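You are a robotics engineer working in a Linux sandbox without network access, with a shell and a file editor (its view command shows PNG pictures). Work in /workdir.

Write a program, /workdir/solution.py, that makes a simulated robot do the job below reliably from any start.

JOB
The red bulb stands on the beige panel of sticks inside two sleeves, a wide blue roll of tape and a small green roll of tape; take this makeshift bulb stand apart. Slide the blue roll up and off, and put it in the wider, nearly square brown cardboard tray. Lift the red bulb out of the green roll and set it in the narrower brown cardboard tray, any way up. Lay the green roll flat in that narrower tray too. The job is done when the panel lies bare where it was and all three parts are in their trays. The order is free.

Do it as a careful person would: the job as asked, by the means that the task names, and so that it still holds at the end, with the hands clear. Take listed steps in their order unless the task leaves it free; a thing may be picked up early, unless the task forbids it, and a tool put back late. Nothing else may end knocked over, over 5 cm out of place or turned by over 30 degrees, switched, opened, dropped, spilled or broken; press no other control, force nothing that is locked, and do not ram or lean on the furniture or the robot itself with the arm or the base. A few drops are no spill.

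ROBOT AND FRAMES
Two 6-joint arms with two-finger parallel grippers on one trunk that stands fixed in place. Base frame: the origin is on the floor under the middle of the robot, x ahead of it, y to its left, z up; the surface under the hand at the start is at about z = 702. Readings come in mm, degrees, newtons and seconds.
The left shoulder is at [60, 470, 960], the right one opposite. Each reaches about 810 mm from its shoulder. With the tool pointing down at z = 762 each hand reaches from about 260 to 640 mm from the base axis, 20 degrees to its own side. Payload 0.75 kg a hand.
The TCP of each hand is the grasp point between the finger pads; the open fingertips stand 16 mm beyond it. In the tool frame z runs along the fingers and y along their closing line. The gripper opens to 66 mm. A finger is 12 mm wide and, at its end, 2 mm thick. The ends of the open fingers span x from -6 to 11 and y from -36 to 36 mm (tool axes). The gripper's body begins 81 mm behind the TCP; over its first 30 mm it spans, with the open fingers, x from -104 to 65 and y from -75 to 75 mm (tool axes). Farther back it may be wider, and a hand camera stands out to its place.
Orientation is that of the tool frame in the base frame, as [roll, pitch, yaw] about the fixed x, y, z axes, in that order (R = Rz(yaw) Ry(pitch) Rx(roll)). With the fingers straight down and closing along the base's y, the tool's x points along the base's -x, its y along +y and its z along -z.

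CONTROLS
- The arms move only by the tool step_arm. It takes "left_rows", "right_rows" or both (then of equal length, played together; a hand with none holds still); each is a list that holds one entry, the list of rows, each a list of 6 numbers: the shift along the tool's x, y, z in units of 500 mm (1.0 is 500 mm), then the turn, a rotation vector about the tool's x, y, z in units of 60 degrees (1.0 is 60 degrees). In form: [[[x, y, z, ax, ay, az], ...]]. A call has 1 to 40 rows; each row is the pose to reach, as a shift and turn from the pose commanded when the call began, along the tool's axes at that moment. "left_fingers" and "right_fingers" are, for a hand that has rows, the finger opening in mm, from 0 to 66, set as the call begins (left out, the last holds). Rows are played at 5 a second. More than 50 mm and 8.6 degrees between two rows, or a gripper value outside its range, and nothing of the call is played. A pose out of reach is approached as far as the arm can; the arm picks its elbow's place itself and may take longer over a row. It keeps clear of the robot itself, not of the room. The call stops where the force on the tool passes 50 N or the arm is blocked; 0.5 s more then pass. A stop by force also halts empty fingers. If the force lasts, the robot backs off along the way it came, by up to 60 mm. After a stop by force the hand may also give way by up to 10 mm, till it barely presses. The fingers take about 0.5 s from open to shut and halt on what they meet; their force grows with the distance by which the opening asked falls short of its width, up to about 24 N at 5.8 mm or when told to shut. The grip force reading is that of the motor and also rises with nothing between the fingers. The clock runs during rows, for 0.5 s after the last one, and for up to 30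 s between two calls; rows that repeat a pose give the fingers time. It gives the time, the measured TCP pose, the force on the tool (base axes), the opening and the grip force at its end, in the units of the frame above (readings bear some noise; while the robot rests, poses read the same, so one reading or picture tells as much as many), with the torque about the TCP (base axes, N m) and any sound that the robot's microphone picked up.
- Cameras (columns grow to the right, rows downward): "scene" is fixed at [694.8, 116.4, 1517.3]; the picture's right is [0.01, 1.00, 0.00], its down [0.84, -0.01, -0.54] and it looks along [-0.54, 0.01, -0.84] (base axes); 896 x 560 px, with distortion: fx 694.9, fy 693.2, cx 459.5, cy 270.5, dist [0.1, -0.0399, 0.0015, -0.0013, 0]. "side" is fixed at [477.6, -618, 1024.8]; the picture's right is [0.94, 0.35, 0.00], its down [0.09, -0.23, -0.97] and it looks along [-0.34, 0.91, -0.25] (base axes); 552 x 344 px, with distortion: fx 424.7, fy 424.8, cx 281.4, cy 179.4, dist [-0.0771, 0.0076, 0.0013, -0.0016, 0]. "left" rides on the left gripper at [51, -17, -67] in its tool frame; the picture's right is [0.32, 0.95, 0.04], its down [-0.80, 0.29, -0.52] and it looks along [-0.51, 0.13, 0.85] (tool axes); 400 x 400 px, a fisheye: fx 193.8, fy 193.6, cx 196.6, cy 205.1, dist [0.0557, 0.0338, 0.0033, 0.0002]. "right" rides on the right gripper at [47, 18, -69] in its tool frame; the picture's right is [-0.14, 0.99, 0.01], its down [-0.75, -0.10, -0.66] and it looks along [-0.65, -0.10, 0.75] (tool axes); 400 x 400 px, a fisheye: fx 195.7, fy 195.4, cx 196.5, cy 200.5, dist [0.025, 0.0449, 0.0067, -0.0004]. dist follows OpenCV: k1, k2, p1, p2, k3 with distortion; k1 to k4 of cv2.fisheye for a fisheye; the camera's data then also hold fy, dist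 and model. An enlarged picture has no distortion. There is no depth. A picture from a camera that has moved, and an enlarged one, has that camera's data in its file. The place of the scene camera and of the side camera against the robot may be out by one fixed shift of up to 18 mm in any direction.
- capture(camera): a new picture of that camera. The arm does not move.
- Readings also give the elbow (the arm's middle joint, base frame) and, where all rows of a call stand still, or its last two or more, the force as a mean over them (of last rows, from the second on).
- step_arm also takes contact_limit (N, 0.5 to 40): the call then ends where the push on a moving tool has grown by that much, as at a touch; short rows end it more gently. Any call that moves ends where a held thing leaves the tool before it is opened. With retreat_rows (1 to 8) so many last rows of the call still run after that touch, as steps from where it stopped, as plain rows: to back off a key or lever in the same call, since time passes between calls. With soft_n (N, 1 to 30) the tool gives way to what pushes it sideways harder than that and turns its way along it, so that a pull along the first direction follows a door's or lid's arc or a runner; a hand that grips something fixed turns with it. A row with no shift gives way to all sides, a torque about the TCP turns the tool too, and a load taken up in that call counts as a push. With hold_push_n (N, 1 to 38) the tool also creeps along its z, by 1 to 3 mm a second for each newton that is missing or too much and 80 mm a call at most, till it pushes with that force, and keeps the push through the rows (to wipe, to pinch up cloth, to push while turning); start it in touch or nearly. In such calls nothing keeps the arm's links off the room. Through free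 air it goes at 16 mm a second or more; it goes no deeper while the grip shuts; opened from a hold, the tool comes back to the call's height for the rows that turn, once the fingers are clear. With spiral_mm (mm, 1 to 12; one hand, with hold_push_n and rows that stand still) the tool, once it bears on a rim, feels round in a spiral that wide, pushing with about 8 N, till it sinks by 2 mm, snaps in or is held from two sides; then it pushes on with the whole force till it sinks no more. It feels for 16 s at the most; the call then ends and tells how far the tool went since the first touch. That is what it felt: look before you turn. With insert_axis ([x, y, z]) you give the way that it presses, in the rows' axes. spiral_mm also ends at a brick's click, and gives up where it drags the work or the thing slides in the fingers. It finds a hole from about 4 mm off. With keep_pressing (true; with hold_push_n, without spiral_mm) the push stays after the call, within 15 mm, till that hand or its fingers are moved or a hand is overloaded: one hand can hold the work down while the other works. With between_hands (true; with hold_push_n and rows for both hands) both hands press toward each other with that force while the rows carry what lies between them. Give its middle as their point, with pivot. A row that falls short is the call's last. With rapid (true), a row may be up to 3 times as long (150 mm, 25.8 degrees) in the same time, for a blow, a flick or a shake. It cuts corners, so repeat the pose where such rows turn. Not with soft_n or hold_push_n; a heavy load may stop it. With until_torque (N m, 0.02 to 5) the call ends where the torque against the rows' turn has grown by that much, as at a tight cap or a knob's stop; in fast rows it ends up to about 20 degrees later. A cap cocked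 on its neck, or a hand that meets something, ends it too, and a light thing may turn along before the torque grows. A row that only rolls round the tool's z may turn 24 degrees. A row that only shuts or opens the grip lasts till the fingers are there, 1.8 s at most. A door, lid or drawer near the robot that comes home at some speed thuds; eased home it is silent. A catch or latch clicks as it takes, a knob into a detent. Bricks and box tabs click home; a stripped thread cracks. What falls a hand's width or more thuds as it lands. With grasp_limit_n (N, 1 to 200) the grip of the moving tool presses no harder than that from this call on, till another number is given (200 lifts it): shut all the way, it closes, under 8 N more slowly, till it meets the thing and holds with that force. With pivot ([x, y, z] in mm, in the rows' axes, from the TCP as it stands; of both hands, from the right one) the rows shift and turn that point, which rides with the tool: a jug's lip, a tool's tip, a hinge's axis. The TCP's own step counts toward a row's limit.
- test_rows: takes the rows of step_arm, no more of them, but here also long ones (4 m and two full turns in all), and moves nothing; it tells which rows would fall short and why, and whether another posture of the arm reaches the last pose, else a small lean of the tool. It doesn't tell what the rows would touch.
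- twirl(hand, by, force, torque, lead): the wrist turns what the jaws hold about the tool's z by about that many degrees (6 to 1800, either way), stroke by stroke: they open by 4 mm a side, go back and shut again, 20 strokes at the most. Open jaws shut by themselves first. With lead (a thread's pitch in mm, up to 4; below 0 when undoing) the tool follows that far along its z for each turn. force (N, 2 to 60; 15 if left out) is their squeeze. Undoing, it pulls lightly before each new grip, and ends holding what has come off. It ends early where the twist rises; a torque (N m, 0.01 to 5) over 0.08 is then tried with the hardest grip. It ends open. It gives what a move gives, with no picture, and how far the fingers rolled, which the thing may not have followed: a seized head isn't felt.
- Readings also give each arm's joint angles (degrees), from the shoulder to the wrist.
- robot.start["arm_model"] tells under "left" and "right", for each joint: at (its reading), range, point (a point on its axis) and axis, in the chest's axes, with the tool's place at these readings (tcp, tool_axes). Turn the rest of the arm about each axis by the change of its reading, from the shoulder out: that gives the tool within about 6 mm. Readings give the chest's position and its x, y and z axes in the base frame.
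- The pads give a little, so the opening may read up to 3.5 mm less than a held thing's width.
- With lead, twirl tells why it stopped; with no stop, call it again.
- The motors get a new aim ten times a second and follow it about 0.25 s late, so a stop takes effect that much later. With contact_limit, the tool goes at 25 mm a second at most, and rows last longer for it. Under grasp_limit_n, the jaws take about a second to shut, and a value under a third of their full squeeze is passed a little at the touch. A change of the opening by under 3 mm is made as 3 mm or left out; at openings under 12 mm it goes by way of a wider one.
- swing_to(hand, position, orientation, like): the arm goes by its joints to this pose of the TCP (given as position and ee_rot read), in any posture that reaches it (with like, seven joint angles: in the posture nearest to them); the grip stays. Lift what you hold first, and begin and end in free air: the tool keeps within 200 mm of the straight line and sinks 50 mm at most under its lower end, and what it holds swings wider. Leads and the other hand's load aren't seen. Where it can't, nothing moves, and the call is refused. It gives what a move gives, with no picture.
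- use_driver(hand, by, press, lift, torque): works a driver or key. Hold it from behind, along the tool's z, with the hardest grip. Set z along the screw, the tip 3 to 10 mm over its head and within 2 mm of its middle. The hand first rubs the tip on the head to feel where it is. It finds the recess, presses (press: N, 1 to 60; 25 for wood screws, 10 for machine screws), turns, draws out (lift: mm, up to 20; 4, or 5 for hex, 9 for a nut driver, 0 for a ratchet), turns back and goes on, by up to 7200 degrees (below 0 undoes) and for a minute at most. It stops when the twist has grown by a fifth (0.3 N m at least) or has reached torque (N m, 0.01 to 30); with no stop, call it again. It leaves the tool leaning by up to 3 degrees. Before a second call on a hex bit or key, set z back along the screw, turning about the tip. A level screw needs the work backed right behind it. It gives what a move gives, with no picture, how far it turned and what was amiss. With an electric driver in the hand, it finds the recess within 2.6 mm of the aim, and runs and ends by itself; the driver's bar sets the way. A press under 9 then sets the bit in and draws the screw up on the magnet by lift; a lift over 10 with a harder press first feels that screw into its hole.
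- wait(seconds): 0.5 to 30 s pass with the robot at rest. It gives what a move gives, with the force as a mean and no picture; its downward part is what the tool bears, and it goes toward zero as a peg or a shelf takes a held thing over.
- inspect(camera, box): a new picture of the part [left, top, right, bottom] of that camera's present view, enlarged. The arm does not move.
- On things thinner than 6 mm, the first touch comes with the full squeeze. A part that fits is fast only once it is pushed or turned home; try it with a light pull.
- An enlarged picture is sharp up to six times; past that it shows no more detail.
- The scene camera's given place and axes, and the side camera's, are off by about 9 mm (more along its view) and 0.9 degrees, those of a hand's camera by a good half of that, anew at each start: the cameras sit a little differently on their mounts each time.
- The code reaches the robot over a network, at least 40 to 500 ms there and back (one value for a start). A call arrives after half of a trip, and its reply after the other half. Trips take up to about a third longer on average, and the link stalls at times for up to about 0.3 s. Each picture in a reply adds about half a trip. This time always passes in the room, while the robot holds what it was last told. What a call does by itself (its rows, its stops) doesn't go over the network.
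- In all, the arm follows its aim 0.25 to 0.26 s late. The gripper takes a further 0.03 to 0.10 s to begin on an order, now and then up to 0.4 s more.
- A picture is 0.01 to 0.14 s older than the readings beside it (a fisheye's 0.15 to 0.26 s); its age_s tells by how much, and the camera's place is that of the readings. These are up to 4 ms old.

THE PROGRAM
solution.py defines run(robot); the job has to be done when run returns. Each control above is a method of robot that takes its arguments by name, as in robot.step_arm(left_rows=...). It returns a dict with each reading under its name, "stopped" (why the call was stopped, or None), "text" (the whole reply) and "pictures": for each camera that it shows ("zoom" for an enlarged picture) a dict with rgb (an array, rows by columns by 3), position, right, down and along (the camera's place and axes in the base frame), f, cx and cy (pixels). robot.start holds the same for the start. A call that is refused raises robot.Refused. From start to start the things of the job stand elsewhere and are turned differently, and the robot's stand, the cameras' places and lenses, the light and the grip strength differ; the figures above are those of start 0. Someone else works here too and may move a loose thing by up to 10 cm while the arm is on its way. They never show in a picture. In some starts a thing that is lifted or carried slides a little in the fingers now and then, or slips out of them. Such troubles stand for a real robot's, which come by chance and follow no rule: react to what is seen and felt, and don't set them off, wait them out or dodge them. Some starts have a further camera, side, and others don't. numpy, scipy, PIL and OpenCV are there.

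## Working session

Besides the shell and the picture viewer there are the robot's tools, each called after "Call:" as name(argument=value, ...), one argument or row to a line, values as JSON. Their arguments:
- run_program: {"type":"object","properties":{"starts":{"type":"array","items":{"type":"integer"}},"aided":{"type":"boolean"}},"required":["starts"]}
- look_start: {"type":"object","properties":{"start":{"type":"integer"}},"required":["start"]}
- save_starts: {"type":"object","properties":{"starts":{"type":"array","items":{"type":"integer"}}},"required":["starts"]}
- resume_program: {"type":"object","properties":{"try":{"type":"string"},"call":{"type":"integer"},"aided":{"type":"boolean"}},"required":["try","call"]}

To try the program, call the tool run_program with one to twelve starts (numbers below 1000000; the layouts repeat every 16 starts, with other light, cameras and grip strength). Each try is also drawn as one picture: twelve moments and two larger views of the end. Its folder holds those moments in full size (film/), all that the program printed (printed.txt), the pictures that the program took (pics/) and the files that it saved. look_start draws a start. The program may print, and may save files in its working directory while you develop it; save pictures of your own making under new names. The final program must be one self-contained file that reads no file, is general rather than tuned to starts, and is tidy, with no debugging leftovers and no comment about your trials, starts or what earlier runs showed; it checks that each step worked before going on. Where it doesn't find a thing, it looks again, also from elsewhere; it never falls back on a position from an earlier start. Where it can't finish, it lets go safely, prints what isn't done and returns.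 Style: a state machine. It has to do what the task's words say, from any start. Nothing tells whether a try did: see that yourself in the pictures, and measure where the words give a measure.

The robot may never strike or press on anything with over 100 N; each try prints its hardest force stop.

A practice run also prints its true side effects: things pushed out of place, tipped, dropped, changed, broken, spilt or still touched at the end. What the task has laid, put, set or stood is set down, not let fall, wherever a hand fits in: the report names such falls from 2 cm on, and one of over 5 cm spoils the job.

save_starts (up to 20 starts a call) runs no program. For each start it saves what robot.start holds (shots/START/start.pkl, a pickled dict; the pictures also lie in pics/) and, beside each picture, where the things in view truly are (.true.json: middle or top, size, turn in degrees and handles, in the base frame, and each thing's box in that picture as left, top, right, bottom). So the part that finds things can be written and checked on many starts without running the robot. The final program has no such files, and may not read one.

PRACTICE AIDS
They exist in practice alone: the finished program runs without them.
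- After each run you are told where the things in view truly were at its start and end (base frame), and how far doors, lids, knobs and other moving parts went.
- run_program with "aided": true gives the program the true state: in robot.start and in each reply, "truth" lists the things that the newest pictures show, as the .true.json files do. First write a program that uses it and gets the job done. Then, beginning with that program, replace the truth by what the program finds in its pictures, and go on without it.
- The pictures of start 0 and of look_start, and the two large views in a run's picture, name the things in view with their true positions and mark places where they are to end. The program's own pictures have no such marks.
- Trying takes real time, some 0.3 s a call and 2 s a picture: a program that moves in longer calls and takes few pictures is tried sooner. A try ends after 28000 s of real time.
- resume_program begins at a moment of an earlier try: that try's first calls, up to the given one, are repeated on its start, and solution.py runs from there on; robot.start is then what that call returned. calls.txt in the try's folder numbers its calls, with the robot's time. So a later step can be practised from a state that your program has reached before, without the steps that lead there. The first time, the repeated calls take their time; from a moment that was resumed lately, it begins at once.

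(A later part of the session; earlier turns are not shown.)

```bash
cd /workdir && cat src/p5_job.py; cat dev/build.sh; cat dev/hook.py
```

```text
# ------------------------------------------------------------- state machine

class Job:
    """Each state is a method that returns the next state; None ends the job.

    survey > choose > (train) > approach > (make_room) > grasp > lift > carry > set_down > release
    > check > choose ... > review > finish. A setback leads to recover, too many of them to give_up.
    """
    MAX_SETBACKS = 16
    MAX_STEPS = 240
    # Where the hand looks from at first: x, y to the arm's own side, heading and lean.
    SURVEY = ((430, 230, 160, 0), (410, 90, 215, 0), (320, 20, 110, 0), (470, 330, 180, -10), (500, 40, 135, -25))

    def __init__(self, robot):
        self.robot, self.world = robot, World()
        self.troubles = (Setback, robot.Refused, np.linalg.LinAlgError)
        self.arms = [Arm(robot, name, self.world.belief) for name in ("left", "right")]
        self.scene = FixedCamera("scene", self.world.belief)
        self.planner = Planner(self.world, self.arms)
        self.arm, self.parked, self.trained, self.relayed = self.arms[0], set(), set(), set()
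        self.part = self.route = self.grip = self.source = self.target = None
        self.relay = self.tray_found = False
        self.setbacks, self.panel_shift = 0, np.inf

    def run(self):
        state, steps = self.survey, 0
        while state:
            steps += 1
            if steps > self.MAX_STEPS or self.setbacks >= self.MAX_SETBACKS:
                state = self.give_up
            try:
                state = state()
            except self.troubles as trouble:
                print("Setback:", trouble)
                self.setbacks += 1
                state = self.recover

    # --- looking

    def take(self, camera):
        return View(self.robot.capture(camera=camera.name)["pictures"][camera.name])

    def look(self, camera=None):
        """Learn from a new picture, by default the working hand's. Gives the share seen of each thing."""
        camera, grip = camera or self.arm, self.grip
        view = self.take(camera)
        seen = self.world.learn(camera, view, grip and grip.part)
        if grip and camera is self.arm:
            self.put_where_held(0.5)
            seen[grip.part] = self.world.observe_held(grip.part, camera, view)
            self.grip = self.planner.grip(grip.part, *camera.true_frame())
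        return seen

    def sight(self, thing):
        """The share of a thing that the hand's camera sees or, if that is little, the fixed one."""
        share = self.look()[thing]
        return share if share > WELL_SEEN else max(share, self.look(self.scene)[thing])

    def view_pose(self, point, height, swing=None):
        """A pose from which the working hand's camera sees a point of the table past the fingers.
        `swing` is the hand's heading from the way back to its shoulder; by default it is kept."""
        arm, now = self.arm, self.arm.pose
        back = heading_of(arm.shoulder - point)
        if swing is None:
            swing = np.clip(wrap(now.heading - heading_of(arm.shoulder - now.position)), -140, 140)
        for short in np.arange(0, 400, 15):
            lean = min(short / 2, 25) if abs(swing) > 90 else 0.0
            position = np.r_[point[:2], self.world.table + height] + (short - 2 * lean) * level(back)
            pose = Pose(position - (25 - lean) * level(back + swing), back + swing, lean)
            if arm.spare(arm.joints_for(pose)) > 5 and self.planner.body_room(arm, pose.position, pose.axes) > 20:
                return pose
        raise Setback("no place to look from")

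    def fit_lens(self, arm, views):
        if arm.lens is None:
            arm.lens, arm.bloom = place_camera_by_fingers(views, *arm.mount)
        return arm.lens is not None

    def put_where_held(self, doubt):
        position, axes = self.arm.true_frame()
        part = self.grip.part
        part.put(position + axes @ self.grip.origin, axes @ self.grip.axis, doubt * np.array(part.LOOSE))

    def holds(self):
        return self.arm.gap > self.planner.width(self.part) - 8

    def check_hold(self):
        if not self.holds():
            raise Setback("the %s has left the fingers" % self.part.name)
        return self.look()

    def is_home(self, part):
        """Whether the part lies on the floor of its tray, within the walls."""
        tray = self.planner.tray_for(part)
        if not (part.known and tray.known):
            return False
        places, radii = part.balls(part.axis)
        room = tray.room(part.position + places)
        over_floor = part.position[2] - tray.position[2] - tray.floor * tray.size
        if part is self.world.bulb:
            return room[0] > radii[0] - 6 and room.min() > 0 and (over_floor + places[:, 2] - radii).min() < 10
        return room.min() > -2.5 and over_floor < 9 and part.axis[2] > np.cos(np.radians(7))

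    def to_do(self):
        return [part for part in self.world.parts if not self.is_home(part)]

    # --- moving

    def travel(self, goal):
        self.parked.discard(self.arm)
        self.arm.play(self.planner.way(self.arm, goal, self.grip))

    def park(self, arm):
        if arm not in self.parked:
            place = np.array([330, 0.92 * arm.shoulder[1], max(1020, self.world.table + 220)])
            arm.play(self.planner.way(arm, Pose(place, 180.0, 0.0)))
            self.parked.add(arm)

    def use(self, arm):
        self.park(self.planner.other(arm))
        self.arm = arm

    def descend(self, goal, height):
        """Go straight down onto a pose; a finger that lands on something ends the step."""
        for above in (0.65 * height, 0.3 * height, 0):
            self.arm.go(goal.moved(above * UP), 4)
        if self.arm.pose.position[2] > goal.position[2] + 1.5:
            self.arm.go(goal, 4)
        if self.arm.pose.position[2] > goal.position[2] + 4:
            raise Setback("the fingers are held up")

    def lower(self, target):
        """Lower the held part until it bears lightly on what is under it."""
        arm, gap = self.arm, self.arm.gap
        for above in (0.5 * (arm.pose.position[2] - target.position[2]), 4, -1.5):
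            arm.go(target.moved(above * UP), 4)
            if arm.pose.position[2] > target.position[2] + above + 5 or arm.gap < gap - 2.5:
                break

    def rise(self, height):
        """Go straight up, gently at first."""
        start = self.arm.pose
        self.arm.go(start.moved(12 * UP), 4)
        self.arm.go(start.moved(height * UP), 8)

    def let_go(self):
        if self.grip:
            self.put_where_held(0.3)
        self.grip = None
        self.arm.set_fingers(min(OPEN, self.arm.gap + 11))

    # --- states of the plain course

    def survey(self):
        """Look over the table until the stand and both trays are found."""
        world, arm = self.world, self.arms[self.setbacks % 2]
        self.use(arm)
        arm.set_fingers(OPEN)
        own, unread = [], [(self.scene, self.take(self.scene))]
        mirror = np.sign(arm.shoulder[1])
        for x, y, heading, lean in self.SURVEY:
            self.travel(Pose(np.array([x, mirror * y, 1020.0]), mirror * heading, lean))
            own.append(self.take(arm))
            unread.append((arm, own[-1]))
            if len(own) < 3 or not self.fit_lens(arm, own):
                continue
            unread.append((self.scene, self.take(self.scene)))
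            if world.stand is not None or world.find_stand([view for _, view in unread]):
                while unread:
                    world.learn(*unread.pop(0))
                if all(thing.known for thing in world.things):
                    return self.choose
        raise Setback("not found: " + ", ".join(thing.name for thing in world.things if not thing.known))

    def choose(self):
        """Pick the next part, and the arm and grasp for it."""
        to_do = self.to_do()
        if not to_do:
            return self.review
        self.part = to_do[0]
        self.route = self.planner.route(self.part, self.part in self.relayed)
        if self.route.arm is None:
            raise Setback("no way to take the %s to its tray" % self.part.name)
        self.use(self.route.arm)
        return self.approach if self.arm in self.trained else self.train

    def train(self):
        """Look at the part from several sides, so that this arm's errors become known."""
        views = []
        self.arm.set_fingers(OPEN)
        last = np.sign(wrap(self.route.grasp.heading - heading_of(self.arm.shoulder - self.part.position))) or 1
        for height, swing in ((190, -60 * last), (130, 20 * last), (150, 130 * last)):
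            self.travel(self.view_pose(self.part.position, height, swing))
            views.append(self.take(self.arm))
        if not self.fit_lens(self.arm, views):
            self.planner.tried.append(self.route)
            raise Setback("the fingers do not show clearly")
        for view in views:
            self.world.learn(self.arm, view)
        self.trained.add(self.arm)
        return self.choose

    def approach(self):
        """Go over the part and make sure that it is still there."""
        part, planner, grasp = self.part, self.planner, self.route.grasp
        planned = part.position
        planner.tried.append(self.route)
        self.travel(planner.grasp_pose(part, grasp).moved(60 * UP))
        self.arm.set_fingers(OPEN)
        if not self.look()[part]:
            raise Setback("the %s is not where it was" % part.name)
        if norm(part.position - planned) > 12 or self.is_home(part):
            return self.choose
        if part is self.world.blue and planner.nested():
            gap, wanted = planner.slot(grasp)
            if gap < wanted and np.isfinite(planner.pinch(self.arm, grasp)[0]):
                return self.make_room
            if gap < LEAST_GAP:
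                return self.choose
        return self.grasp

    def make_room(self):
        """Pinch the rolls' walls together on the far side, so that a finger fits between them here."""
        arm, planner, grasp = self.arm, self.planner, self.route.grasp
        blue, green = self.world.blue, self.world.green
        pinch = Grasp(grasp.heading, planner.pinch(arm, grasp)[1], -grasp.side)
        arm.settle(planner.pinch_pose(pinch)[0].moved(32 * UP), 3)
        self.look()
        pose, opening = planner.pinch_pose(pinch)
        arm.set_fingers(opening)
        self.descend(pose, 28)
        arm.set_fingers(0, 6)
        self.let_go()
        self.rise(32)
        shift = (blue.hole * blue.size - green.size) * grasp.side * level(grasp.heading - 90.0)
        green.nudge(4, blue.position + shift - green.position)
        blue.nudge(4)
        arm.set_fingers(OPEN)
        arm.go(planner.grasp_pose(blue, grasp).moved(45 * UP), 15)
        self.look()
        if planner.slot(grasp)[0] < LEAST_GAP:
            raise Setback("no room for a finger between the rolls")
        return self.grasp

    def grasp(self):
        """Line the fingers up by the hand's camera, go down and grip."""
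        arm, part, planner, grasp = self.arm, self.part, self.planner, self.route.grasp
        planned, clear = part.position, 14 if part is self.world.bulb else planner.full_depth(part) + 6
        arm.settle(planner.exact_grasp(part, grasp).moved((clear + 16) * UP), 4)
        self.look()
        arm.set_fingers(planner.opening(part))
        for _ in range(2):
            if norm(part.position - planned) > 10:
                return self.choose
            arm.settle(planner.exact_grasp(part, grasp).moved(clear * UP), 1.5)
            if not self.look()[part]:
                raise Setback("the %s is not under the hand" % part.name)
            goal = planner.exact_grasp(part, grasp)
            aside = norm((arm.pose.position - goal.position)[:2])
            if aside < 1.5:
                break
        if aside > 6:
            return self.choose
        self.descend(goal, clear)
        grip = planner.grip(part, *arm.true_frame())
        for force in (6, 14 if part is self.world.bulb else 200):
            arm.set_fingers(0, force)
        if abs(arm.gap - planner.width(part)) > 6:
            raise Setback("the fingers missed the %s" % part.name)
        if self.source is None:
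            self.world.stand = self.world.green.position
        planner.tried.clear()
        self.grip, self.source = planner.clamped(grip), arm.pose
        return self.lift

    def lift(self):
        """Draw the part straight up, clear of the rolls, and see how it hangs."""
        for part in self.world.parts:
            part.nudge(2)
        self.rise(38)
        self.check_hold()
        return self.carry

    def carry(self):
        """Take the part over its tray, or over a spot from which the other arm can go on."""
        arm, part, planner = self.arm, self.part, self.planner
        direct, relayed = (planner.placing(arm, self.grip, spots, arm.pose.heading)
                           for spots in (planner.tray_spots(part), planner.relay_spots(arm, part)))
        self.relay = relayed[0] < direct[0] and (self.route.relay or np.isinf(direct[0]))
        cost, self.target = relayed if self.relay else direct
        if np.isinf(cost):
            return self.put_back
        self.travel(self.target.moved(40 * UP))
        return self.set_down

    def set_down(self):
        """Line the part up by the hand's camera and lower it."""
        arm, part, planner = self.arm, self.part, self.planner
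        tray = planner.tray_for(part)
        found, self.tray_found = self.tray_found or self.relay, False
        for above in (tray.height * tray.size + 6, None):
            found = self.check_hold()[tray] or found or self.look(self.scene)[tray]
            if not found:
                raise Setback("the %s is not where it was" % tray.name)
            spots = planner.relay_spots(arm, part) if self.relay else planner.tray_spots(part)
            away = norm((spots.points - part.position)[:, :2])
            spots = spots._replace(costs=spots.costs + np.where(away < 20, away / 40, np.inf))
            cost, target = planner.placing(arm, self.grip, spots, self.target.heading, [0.0])
            if np.isinf(cost):
                return self.carry
            if above:
                arm.settle(target.moved(above * UP), 2)
        self.lower(target)
        return self.release

    def release(self):
        self.let_go()
        if self.relay:
            self.relayed.add(self.part)
        self.rise(55)
        return self.check

    def check(self):
        """See where the part has come to lie."""
        self.arm.set_fingers(OPEN)
        self.look()
        self.travel(self.view_pose(self.part.position, 125))
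        if not self.sight(self.part):
            raise Setback("the %s is not where it was set down" % self.part.name)
        return self.choose

    def review(self):
        """Look at the panel and into both trays once more."""
        world = self.world
        self.park(self.arm)
        views = [(self.scene, self.take(self.scene))]
        for point in (world.stand, (world.wide.position + world.narrow.position) / 2):
            self.travel(self.view_pose(point, 180))
            views.append((self.arm, self.take(self.arm)))
        seen = {thing for view in views for thing, share in world.learn(*view).items() if share}
        self.panel_shift = min(world.panel_shift(*view) for view in views)
        for part in world.parts:
            tray = self.planner.tray_for(part)
            if not {part, tray} <= seen:
                self.part = part
                raise Setback("the %s does not show in the %s" % (part.name, tray.name))
        return self.choose if self.to_do() else self.finish

    def finish(self):
        for arm in self.arms:
            self.park(arm)
        if self.panel_shift > 25:
            print("All three parts lie in their trays, but the panel was not seen to lie where it was.")
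        else:
            print("Done: the panel lies bare where it was, and all three parts lie in their trays.")

    # --- states for trouble

    def recover(self):
        """Let things come to rest, keep what is still held, and get clear."""
        arm, part, world = self.arm, self.part, self.world
        if part is None:
            return self.survey
        arm.read(self.robot.wait(seconds=2.0))
        if self.grip and not self.holds():
            self.put_where_held(1.0)
            rest = 3 + part.size * (part is world.bulb)
            part.put(np.r_[part.position[:2], world.table + rest], UP, part.LOOSE)
            self.grip = None
        if not self.grip:
            self.let_go()
        self.rise(max(14, world.table + 75 - arm.pose.position[2]))
        return self.seek_tray if self.grip else self.search

    def seek_tray(self):
        """With a part in the hand, look for its tray: from here, then from where the part was taken."""
        tray = self.planner.tray_for(self.part)
        for pose in (None, self.source.moved(55 * UP)):
            if pose:
                self.travel(pose)
            self.tray_found = max(self.look(self.scene)[tray], self.check_hold()[tray]) > WELL_SEEN
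            if self.tray_found:
                return self.carry
        return self.put_back

    def put_back(self):
        """Set the part down where it was taken."""
        self.travel(self.source.moved(38 * UP))
        self.arm.settle(self.source.moved(30 * UP), 2)
        self.lower(self.source)
        self.let_go()
        self.planner.tried.append(self.route)
        raise Setback("the %s had to be put back" % self.part.name)

    def search(self):
        """Find the part and its tray again, with the fixed camera and from several sides."""
        self.look(self.scene)
        self.arm.set_fingers(OPEN)
        if self.arm.lens is None:
            return self.survey
        for thing in (self.planner.tray_for(self.part), self.part):
            for height, swing in ((160, None), (230, 100), (230, -100)):
                self.travel(self.view_pose(thing.position, height, swing))
                if self.sight(thing) > WELL_SEEN:
                    break
            else:
                thing.known = False
                return self.survey
        return self.choose

    def give_up(self):
        """Set down what is held, take the hands away and tell what is left."""
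        to_do = [part.name for part in self.world.parts if not self.is_home(part) or self.grip and part is self.part]
        steps = [self.let_go, lambda: self.rise(50)] + [lambda arm=arm: self.park(arm) for arm in self.arms]
        if self.grip and self.holds():
            steps[:1] = [self.put_back, self.drop_gently]
        for step in steps:
            try:
                step()
            except self.troubles as trouble:
                print("Setback:", trouble)
        print("Not done. Not in its tray:", ", ".join(to_do) or "none, but that could not be checked")

    def drop_gently(self):
        """If the part is still held, lower it on the spot and let go."""
        if self.grip:
            pose = self.arm.pose
            self.lower(pose.moved((self.source.position[2] - pose.position[2]) * UP))
            self.let_go()


def run(robot):
    Job(robot).run()
cd /workdir; cat src/p*.py > solution.py; [ "$1" = final ] || cat dev/hook.py >> solution.py; python3 -m py_compile solution.py


def run(robot):
    import sys,pickle,time,traceback
    np.set_printoptions(precision=1,suppress=True,linewidth=220)
    out=sys.stdout; sys.stdout=open('log.txt','w',buffering=1)
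    NAMES={'red bulb':'red night bulb','blue roll':'masking tape','green roll':'insulating tape','wide tray':'stick tray','narrow tray':'bulb tray'}
    rec=[]; th={}; fresh=set()
    class Rob:
        Refused=robot.Refused; start=robot.start
        def __getattr__(s,k):
            def f(**kw):
                r=getattr(robot,k)(**kw); rec.append((k,kw,r))
                if k=='capture':
                    fresh.clear()
                    for t in r.get('truth',[]):
                        if 'centre' in t: th[t['name']]=t; fresh.add(t['name'])
                elif k=='step_arm':
                    ex={a:r[a] for a in r if a not in robot.start and 'mean' not in a and 'allow' not in a}
                    if r['stopped']: print('   STOP',len(rec))
                    if ex: print('   !!',len(rec),str(ex)[:300])
                return r
            return f
    job=Job(Rob()); w=job.world
    def wrapm(cls,name,after=None,before=None):
        f=getattr(cls,name)
        def g(s,*a,**k):
            if before: before(s,*a)
            r=f(s,*a,**k)
            if after: after(s,r,*a)
            return r
        g.__name__=name; setattr(cls,name,g)
    def terr(t):
        T=th.get(NAMES[t.name])
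        if not T or NAMES[t.name] not in fresh: return '@%s'%t.position
        c=t.position+(t.axis*t.height*t.size/2 if t is not w.bulb else -t.axis*.585*t.size)
        return 'e%s t%.0f/%d'%(c-T['centre'],np.degrees(np.arccos(min(1,t.axis[2]))),T['tilt'])
    for n in 'survey choose train approach make_room grasp lift carry set_down release check recover seek_tray put_back search review finish give_up'.split():
        if hasattr(Job,n): wrapm(Job,n,before=lambda s,n=n:print('#',n,'call',len(rec),'cpu %.0f'%time.process_time()))
    wrapm(World,'learn',after=lambda s,r,cam,*a:print('  see',len(rec),cam.name,' '.join('%s %.1f %s'%(t.name[:2],v,terr(t)) for t,v in r.items() if v)))
    wrapm(World,'observe_held',after=lambda s,r,p,*a:print('  held %.1f'%r,terr(p),'grip',job.grip.origin,'->',job.planner.grip(p,*job.arm.true_frame()).origin,'tilt %.0f'%np.degrees(np.arccos(min(1,p.axis[2])))))
    wrapm(Planner,'route',after=lambda s,r,p,*a:print('  route',p.name,r.arm and (round(float(r.cost),2),r.arm.name,np.array(r.grasp),r.relay)))
    wrapm(Job,'carry',after=lambda s,r:s.target and print('  target',s.relay,s.target.position,np.array(s.target[1:])))
    last=lambda:[r for k,_,r in rec if k!='capture'][-1]
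    wrapm(Arm,'go',after=lambda s,r,g,*a:print('    go',len(rec),'h %.1f'%(g.position[2]-w.table),'err',s.pose.position-g.position,'F',last()[s.name+'_force'],'gap',s.gap))
    wrapm(Job,'travel',after=lambda s,r,g:print('    travel',len(rec),g.position,np.array(g[1:]),'err',s.arm.pose.position-g.position,'q',s.arm.joints.round()))
    wrapm(Arm,'set_fingers',after=lambda s,r,*a:print('    fingers',np.array(a),s.gap,last()[s.name+'_gripper_force']))
    try: job.run()
    except Exception: print('CRASH',traceback.format_exc())
    print('panel',job.panel_shift); print('end',[(t.name,t.position,round(float(t.size),1)) for t in w.things],'table %.1f'%w.table)
    pickle.dump((robot.start,rec),open('rec.pkl','wb')); sys.stdout.close(); sys.stdout=out
    print(' | '.join(l.strip()[:70] for l in open('log.txt') if l.startswith(('Setback','Done','All three','Not done','CRASH')))[:400])
```

Call:
run_program(
  starts=[43],
  aided=true,
)

```text
start 43: the program ran to its end; ended at 265 s after 149 calls; force stops 0; side effects: none; picture: runs/020_start43/film.png
truly, at the start (base frame, mm): masking tape middle [327.0, 144.0, 722.0], turned -104.0 degrees; stick tray middle [487.0, 36.0, 715.0], turned -51.0 degrees; red night bulb middle [327.0, 144.0, 743.0], turned -161.0 degrees; bulb tray top [395.0, -104.0, 711.0], turned -152.0 degrees; insulating tape middle [327.0, 144.0, 720.0], turned -115.0 degrees; bulb tray middle [395.0, -104.0, 717.0], turned -152.0 degrees; stick panel middle [327.0, 144.0, 709.0], turned -51.0 degrees; popsicle stick middle [596.0, -61.0, 708.0], turned 73.0 degrees; popsicle stick middle [567.0, 39.0, 708.0], turned -84.0 degrees; popsicle stick middle [254.0, 357.0, 708.0], turned -36.0 degrees; stick offcut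 middle [403.0, 405.0, 708.0], turned -17.0 degrees; hot glue stick middle [721.0, -110.0, 716.0], turned -52.0 degrees; popsicle stick middle [693.0, -7.0, 708.0], turned 15.0 degrees; hot glue stick middle [734.0, -101.0, 716.0], turned -50.0 degrees; popsicle stick middle [607.0, 248.0, 708.0], turned -144.0 degrees; refill tray middle [741.0, -96.0, 715.0], turned -51.0 degrees
truly, at the end (base frame, mm): masking tape middle [479.0, 45.0, 723.0], turned -106.0 degrees; stick tray middle [489.0, 33.0, 715.0], turned -51.0 degrees; red night bulb middle [357.0, -123.0, 729.0], turned 178.0 degrees; bulb tray top [395.0, -105.0, 711.0], turned -152.0 degrees; insulating tape middle [418.0, -91.0, 720.0], turned 34.0 degrees; popsicle stick middle [294.0, 488.0, 708.0], turned 27.0 degrees; stick offcut middle [403.0, 405.0, 708.0], turned -17.0 degrees; paint pot lid middle [286.0, 615.0, 755.0], turned -38.0 degrees; popsicle stick middle [254.0, 357.0, 708.0], turned -36.0 degrees; paint pot middle [286.0, 615.0, 732.0], turned -38.0 degrees; popsicle stick middle [199.0, 514.0, 708.0], turned 62.0 degrees; popsicle stick middle [170.0, 494.0, 708.0], turned 66.0 degrees; popsicle stick middle [148.0, 540.0, 708.0], turned 47.0 degrees; square stick frame middle [575.0, 488.0, 709.0], turned -69.0 degrees; top right small parts cabinet drawer middle [542.0, 728.0, 856.0], slid to 0.0 (shut 0.0, open 101.0); paint pot lid middle [208.0, 718.0, 755.0], turned -45.0 degrees
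truly, parts that move: top right small parts cabinet drawer slides from 0 (shut) to 101 (open) mm: 0 at the start, 0 to 0 on the way, 0 at the end; wire stand turns from 0 (shut) to 50 (open) degrees: 0 at the start, 0 to 0 on the way, 0 at the end; glue gun trigger turns from 0 (shut) to 20 (open) degrees: -0 at the start, -0 to -0 on the way, -0 at the end; glue gun switch turns from -10 (shut) to 10 (open) degrees: 10 at the start, 10 to 10 on the way, 10 at the end
Done: the panel lies bare where it was, and all three parts lie in the
```

```bash
cd /workdir && python3 dev/ev.py 020; grep -c . runs/020_start43/log.txt; grep -E "Setback|route|^#" runs/020_start43/log.txt | head -60
```

```text
020_start43 149 blue(-15,0) z4 t1 green(-26,-1) z4 t0 bulb(42,-1) z-11 t77 panel [ 1. -2.  0.] 97:set_down:wide[ 2 -3  0]
196
# survey call 0 cpu 1
# choose call 10 cpu 2
  route red bulb (2.0, 'right', array([84., 45.,  1.]), False)
# train call 11 cpu 4
# choose call 18 cpu 5
  route red bulb (2.07, 'right', array([84., 45.,  1.]), False)
# approach call 18 cpu 6
# grasp call 21 cpu 7
# lift call 34 cpu 7
# carry call 37 cpu 7
# set_down call 38 cpu 7
# release call 44 cpu 8
# check call 47 cpu 8
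# choose call 51 cpu 8
  route blue roll (0.58, 'left', array([-180.,   -5.,   -1.]), False)
# train call 52 cpu 9
# choose call 59 cpu 10
  route blue roll (0.53, 'left', array([-180.,   -5.,   -1.]), False)
# approach call 59 cpu 11
# make_room call 62 cpu 11
# grasp call 75 cpu 12
# lift call 86 cpu 12
# carry call 89 cpu 12
# set_down call 90 cpu 12
# release call 97 cpu 13
# check call 100 cpu 13
# choose call 104 cpu 13
  route green roll (3.44, 'left', array([-180.,   25.,    1.]), False)
# approach call 104 cpu 15
# grasp call 107 cpu 15
# lift call 120 cpu 15
# carry call 123 cpu 15
# set_down call 125 cpu 15
# release call 135 cpu 16
# check call 138 cpu 16
# choose call 142 cpu 17
# review call 142 cpu 17
# finish call 148 cpu 17
```

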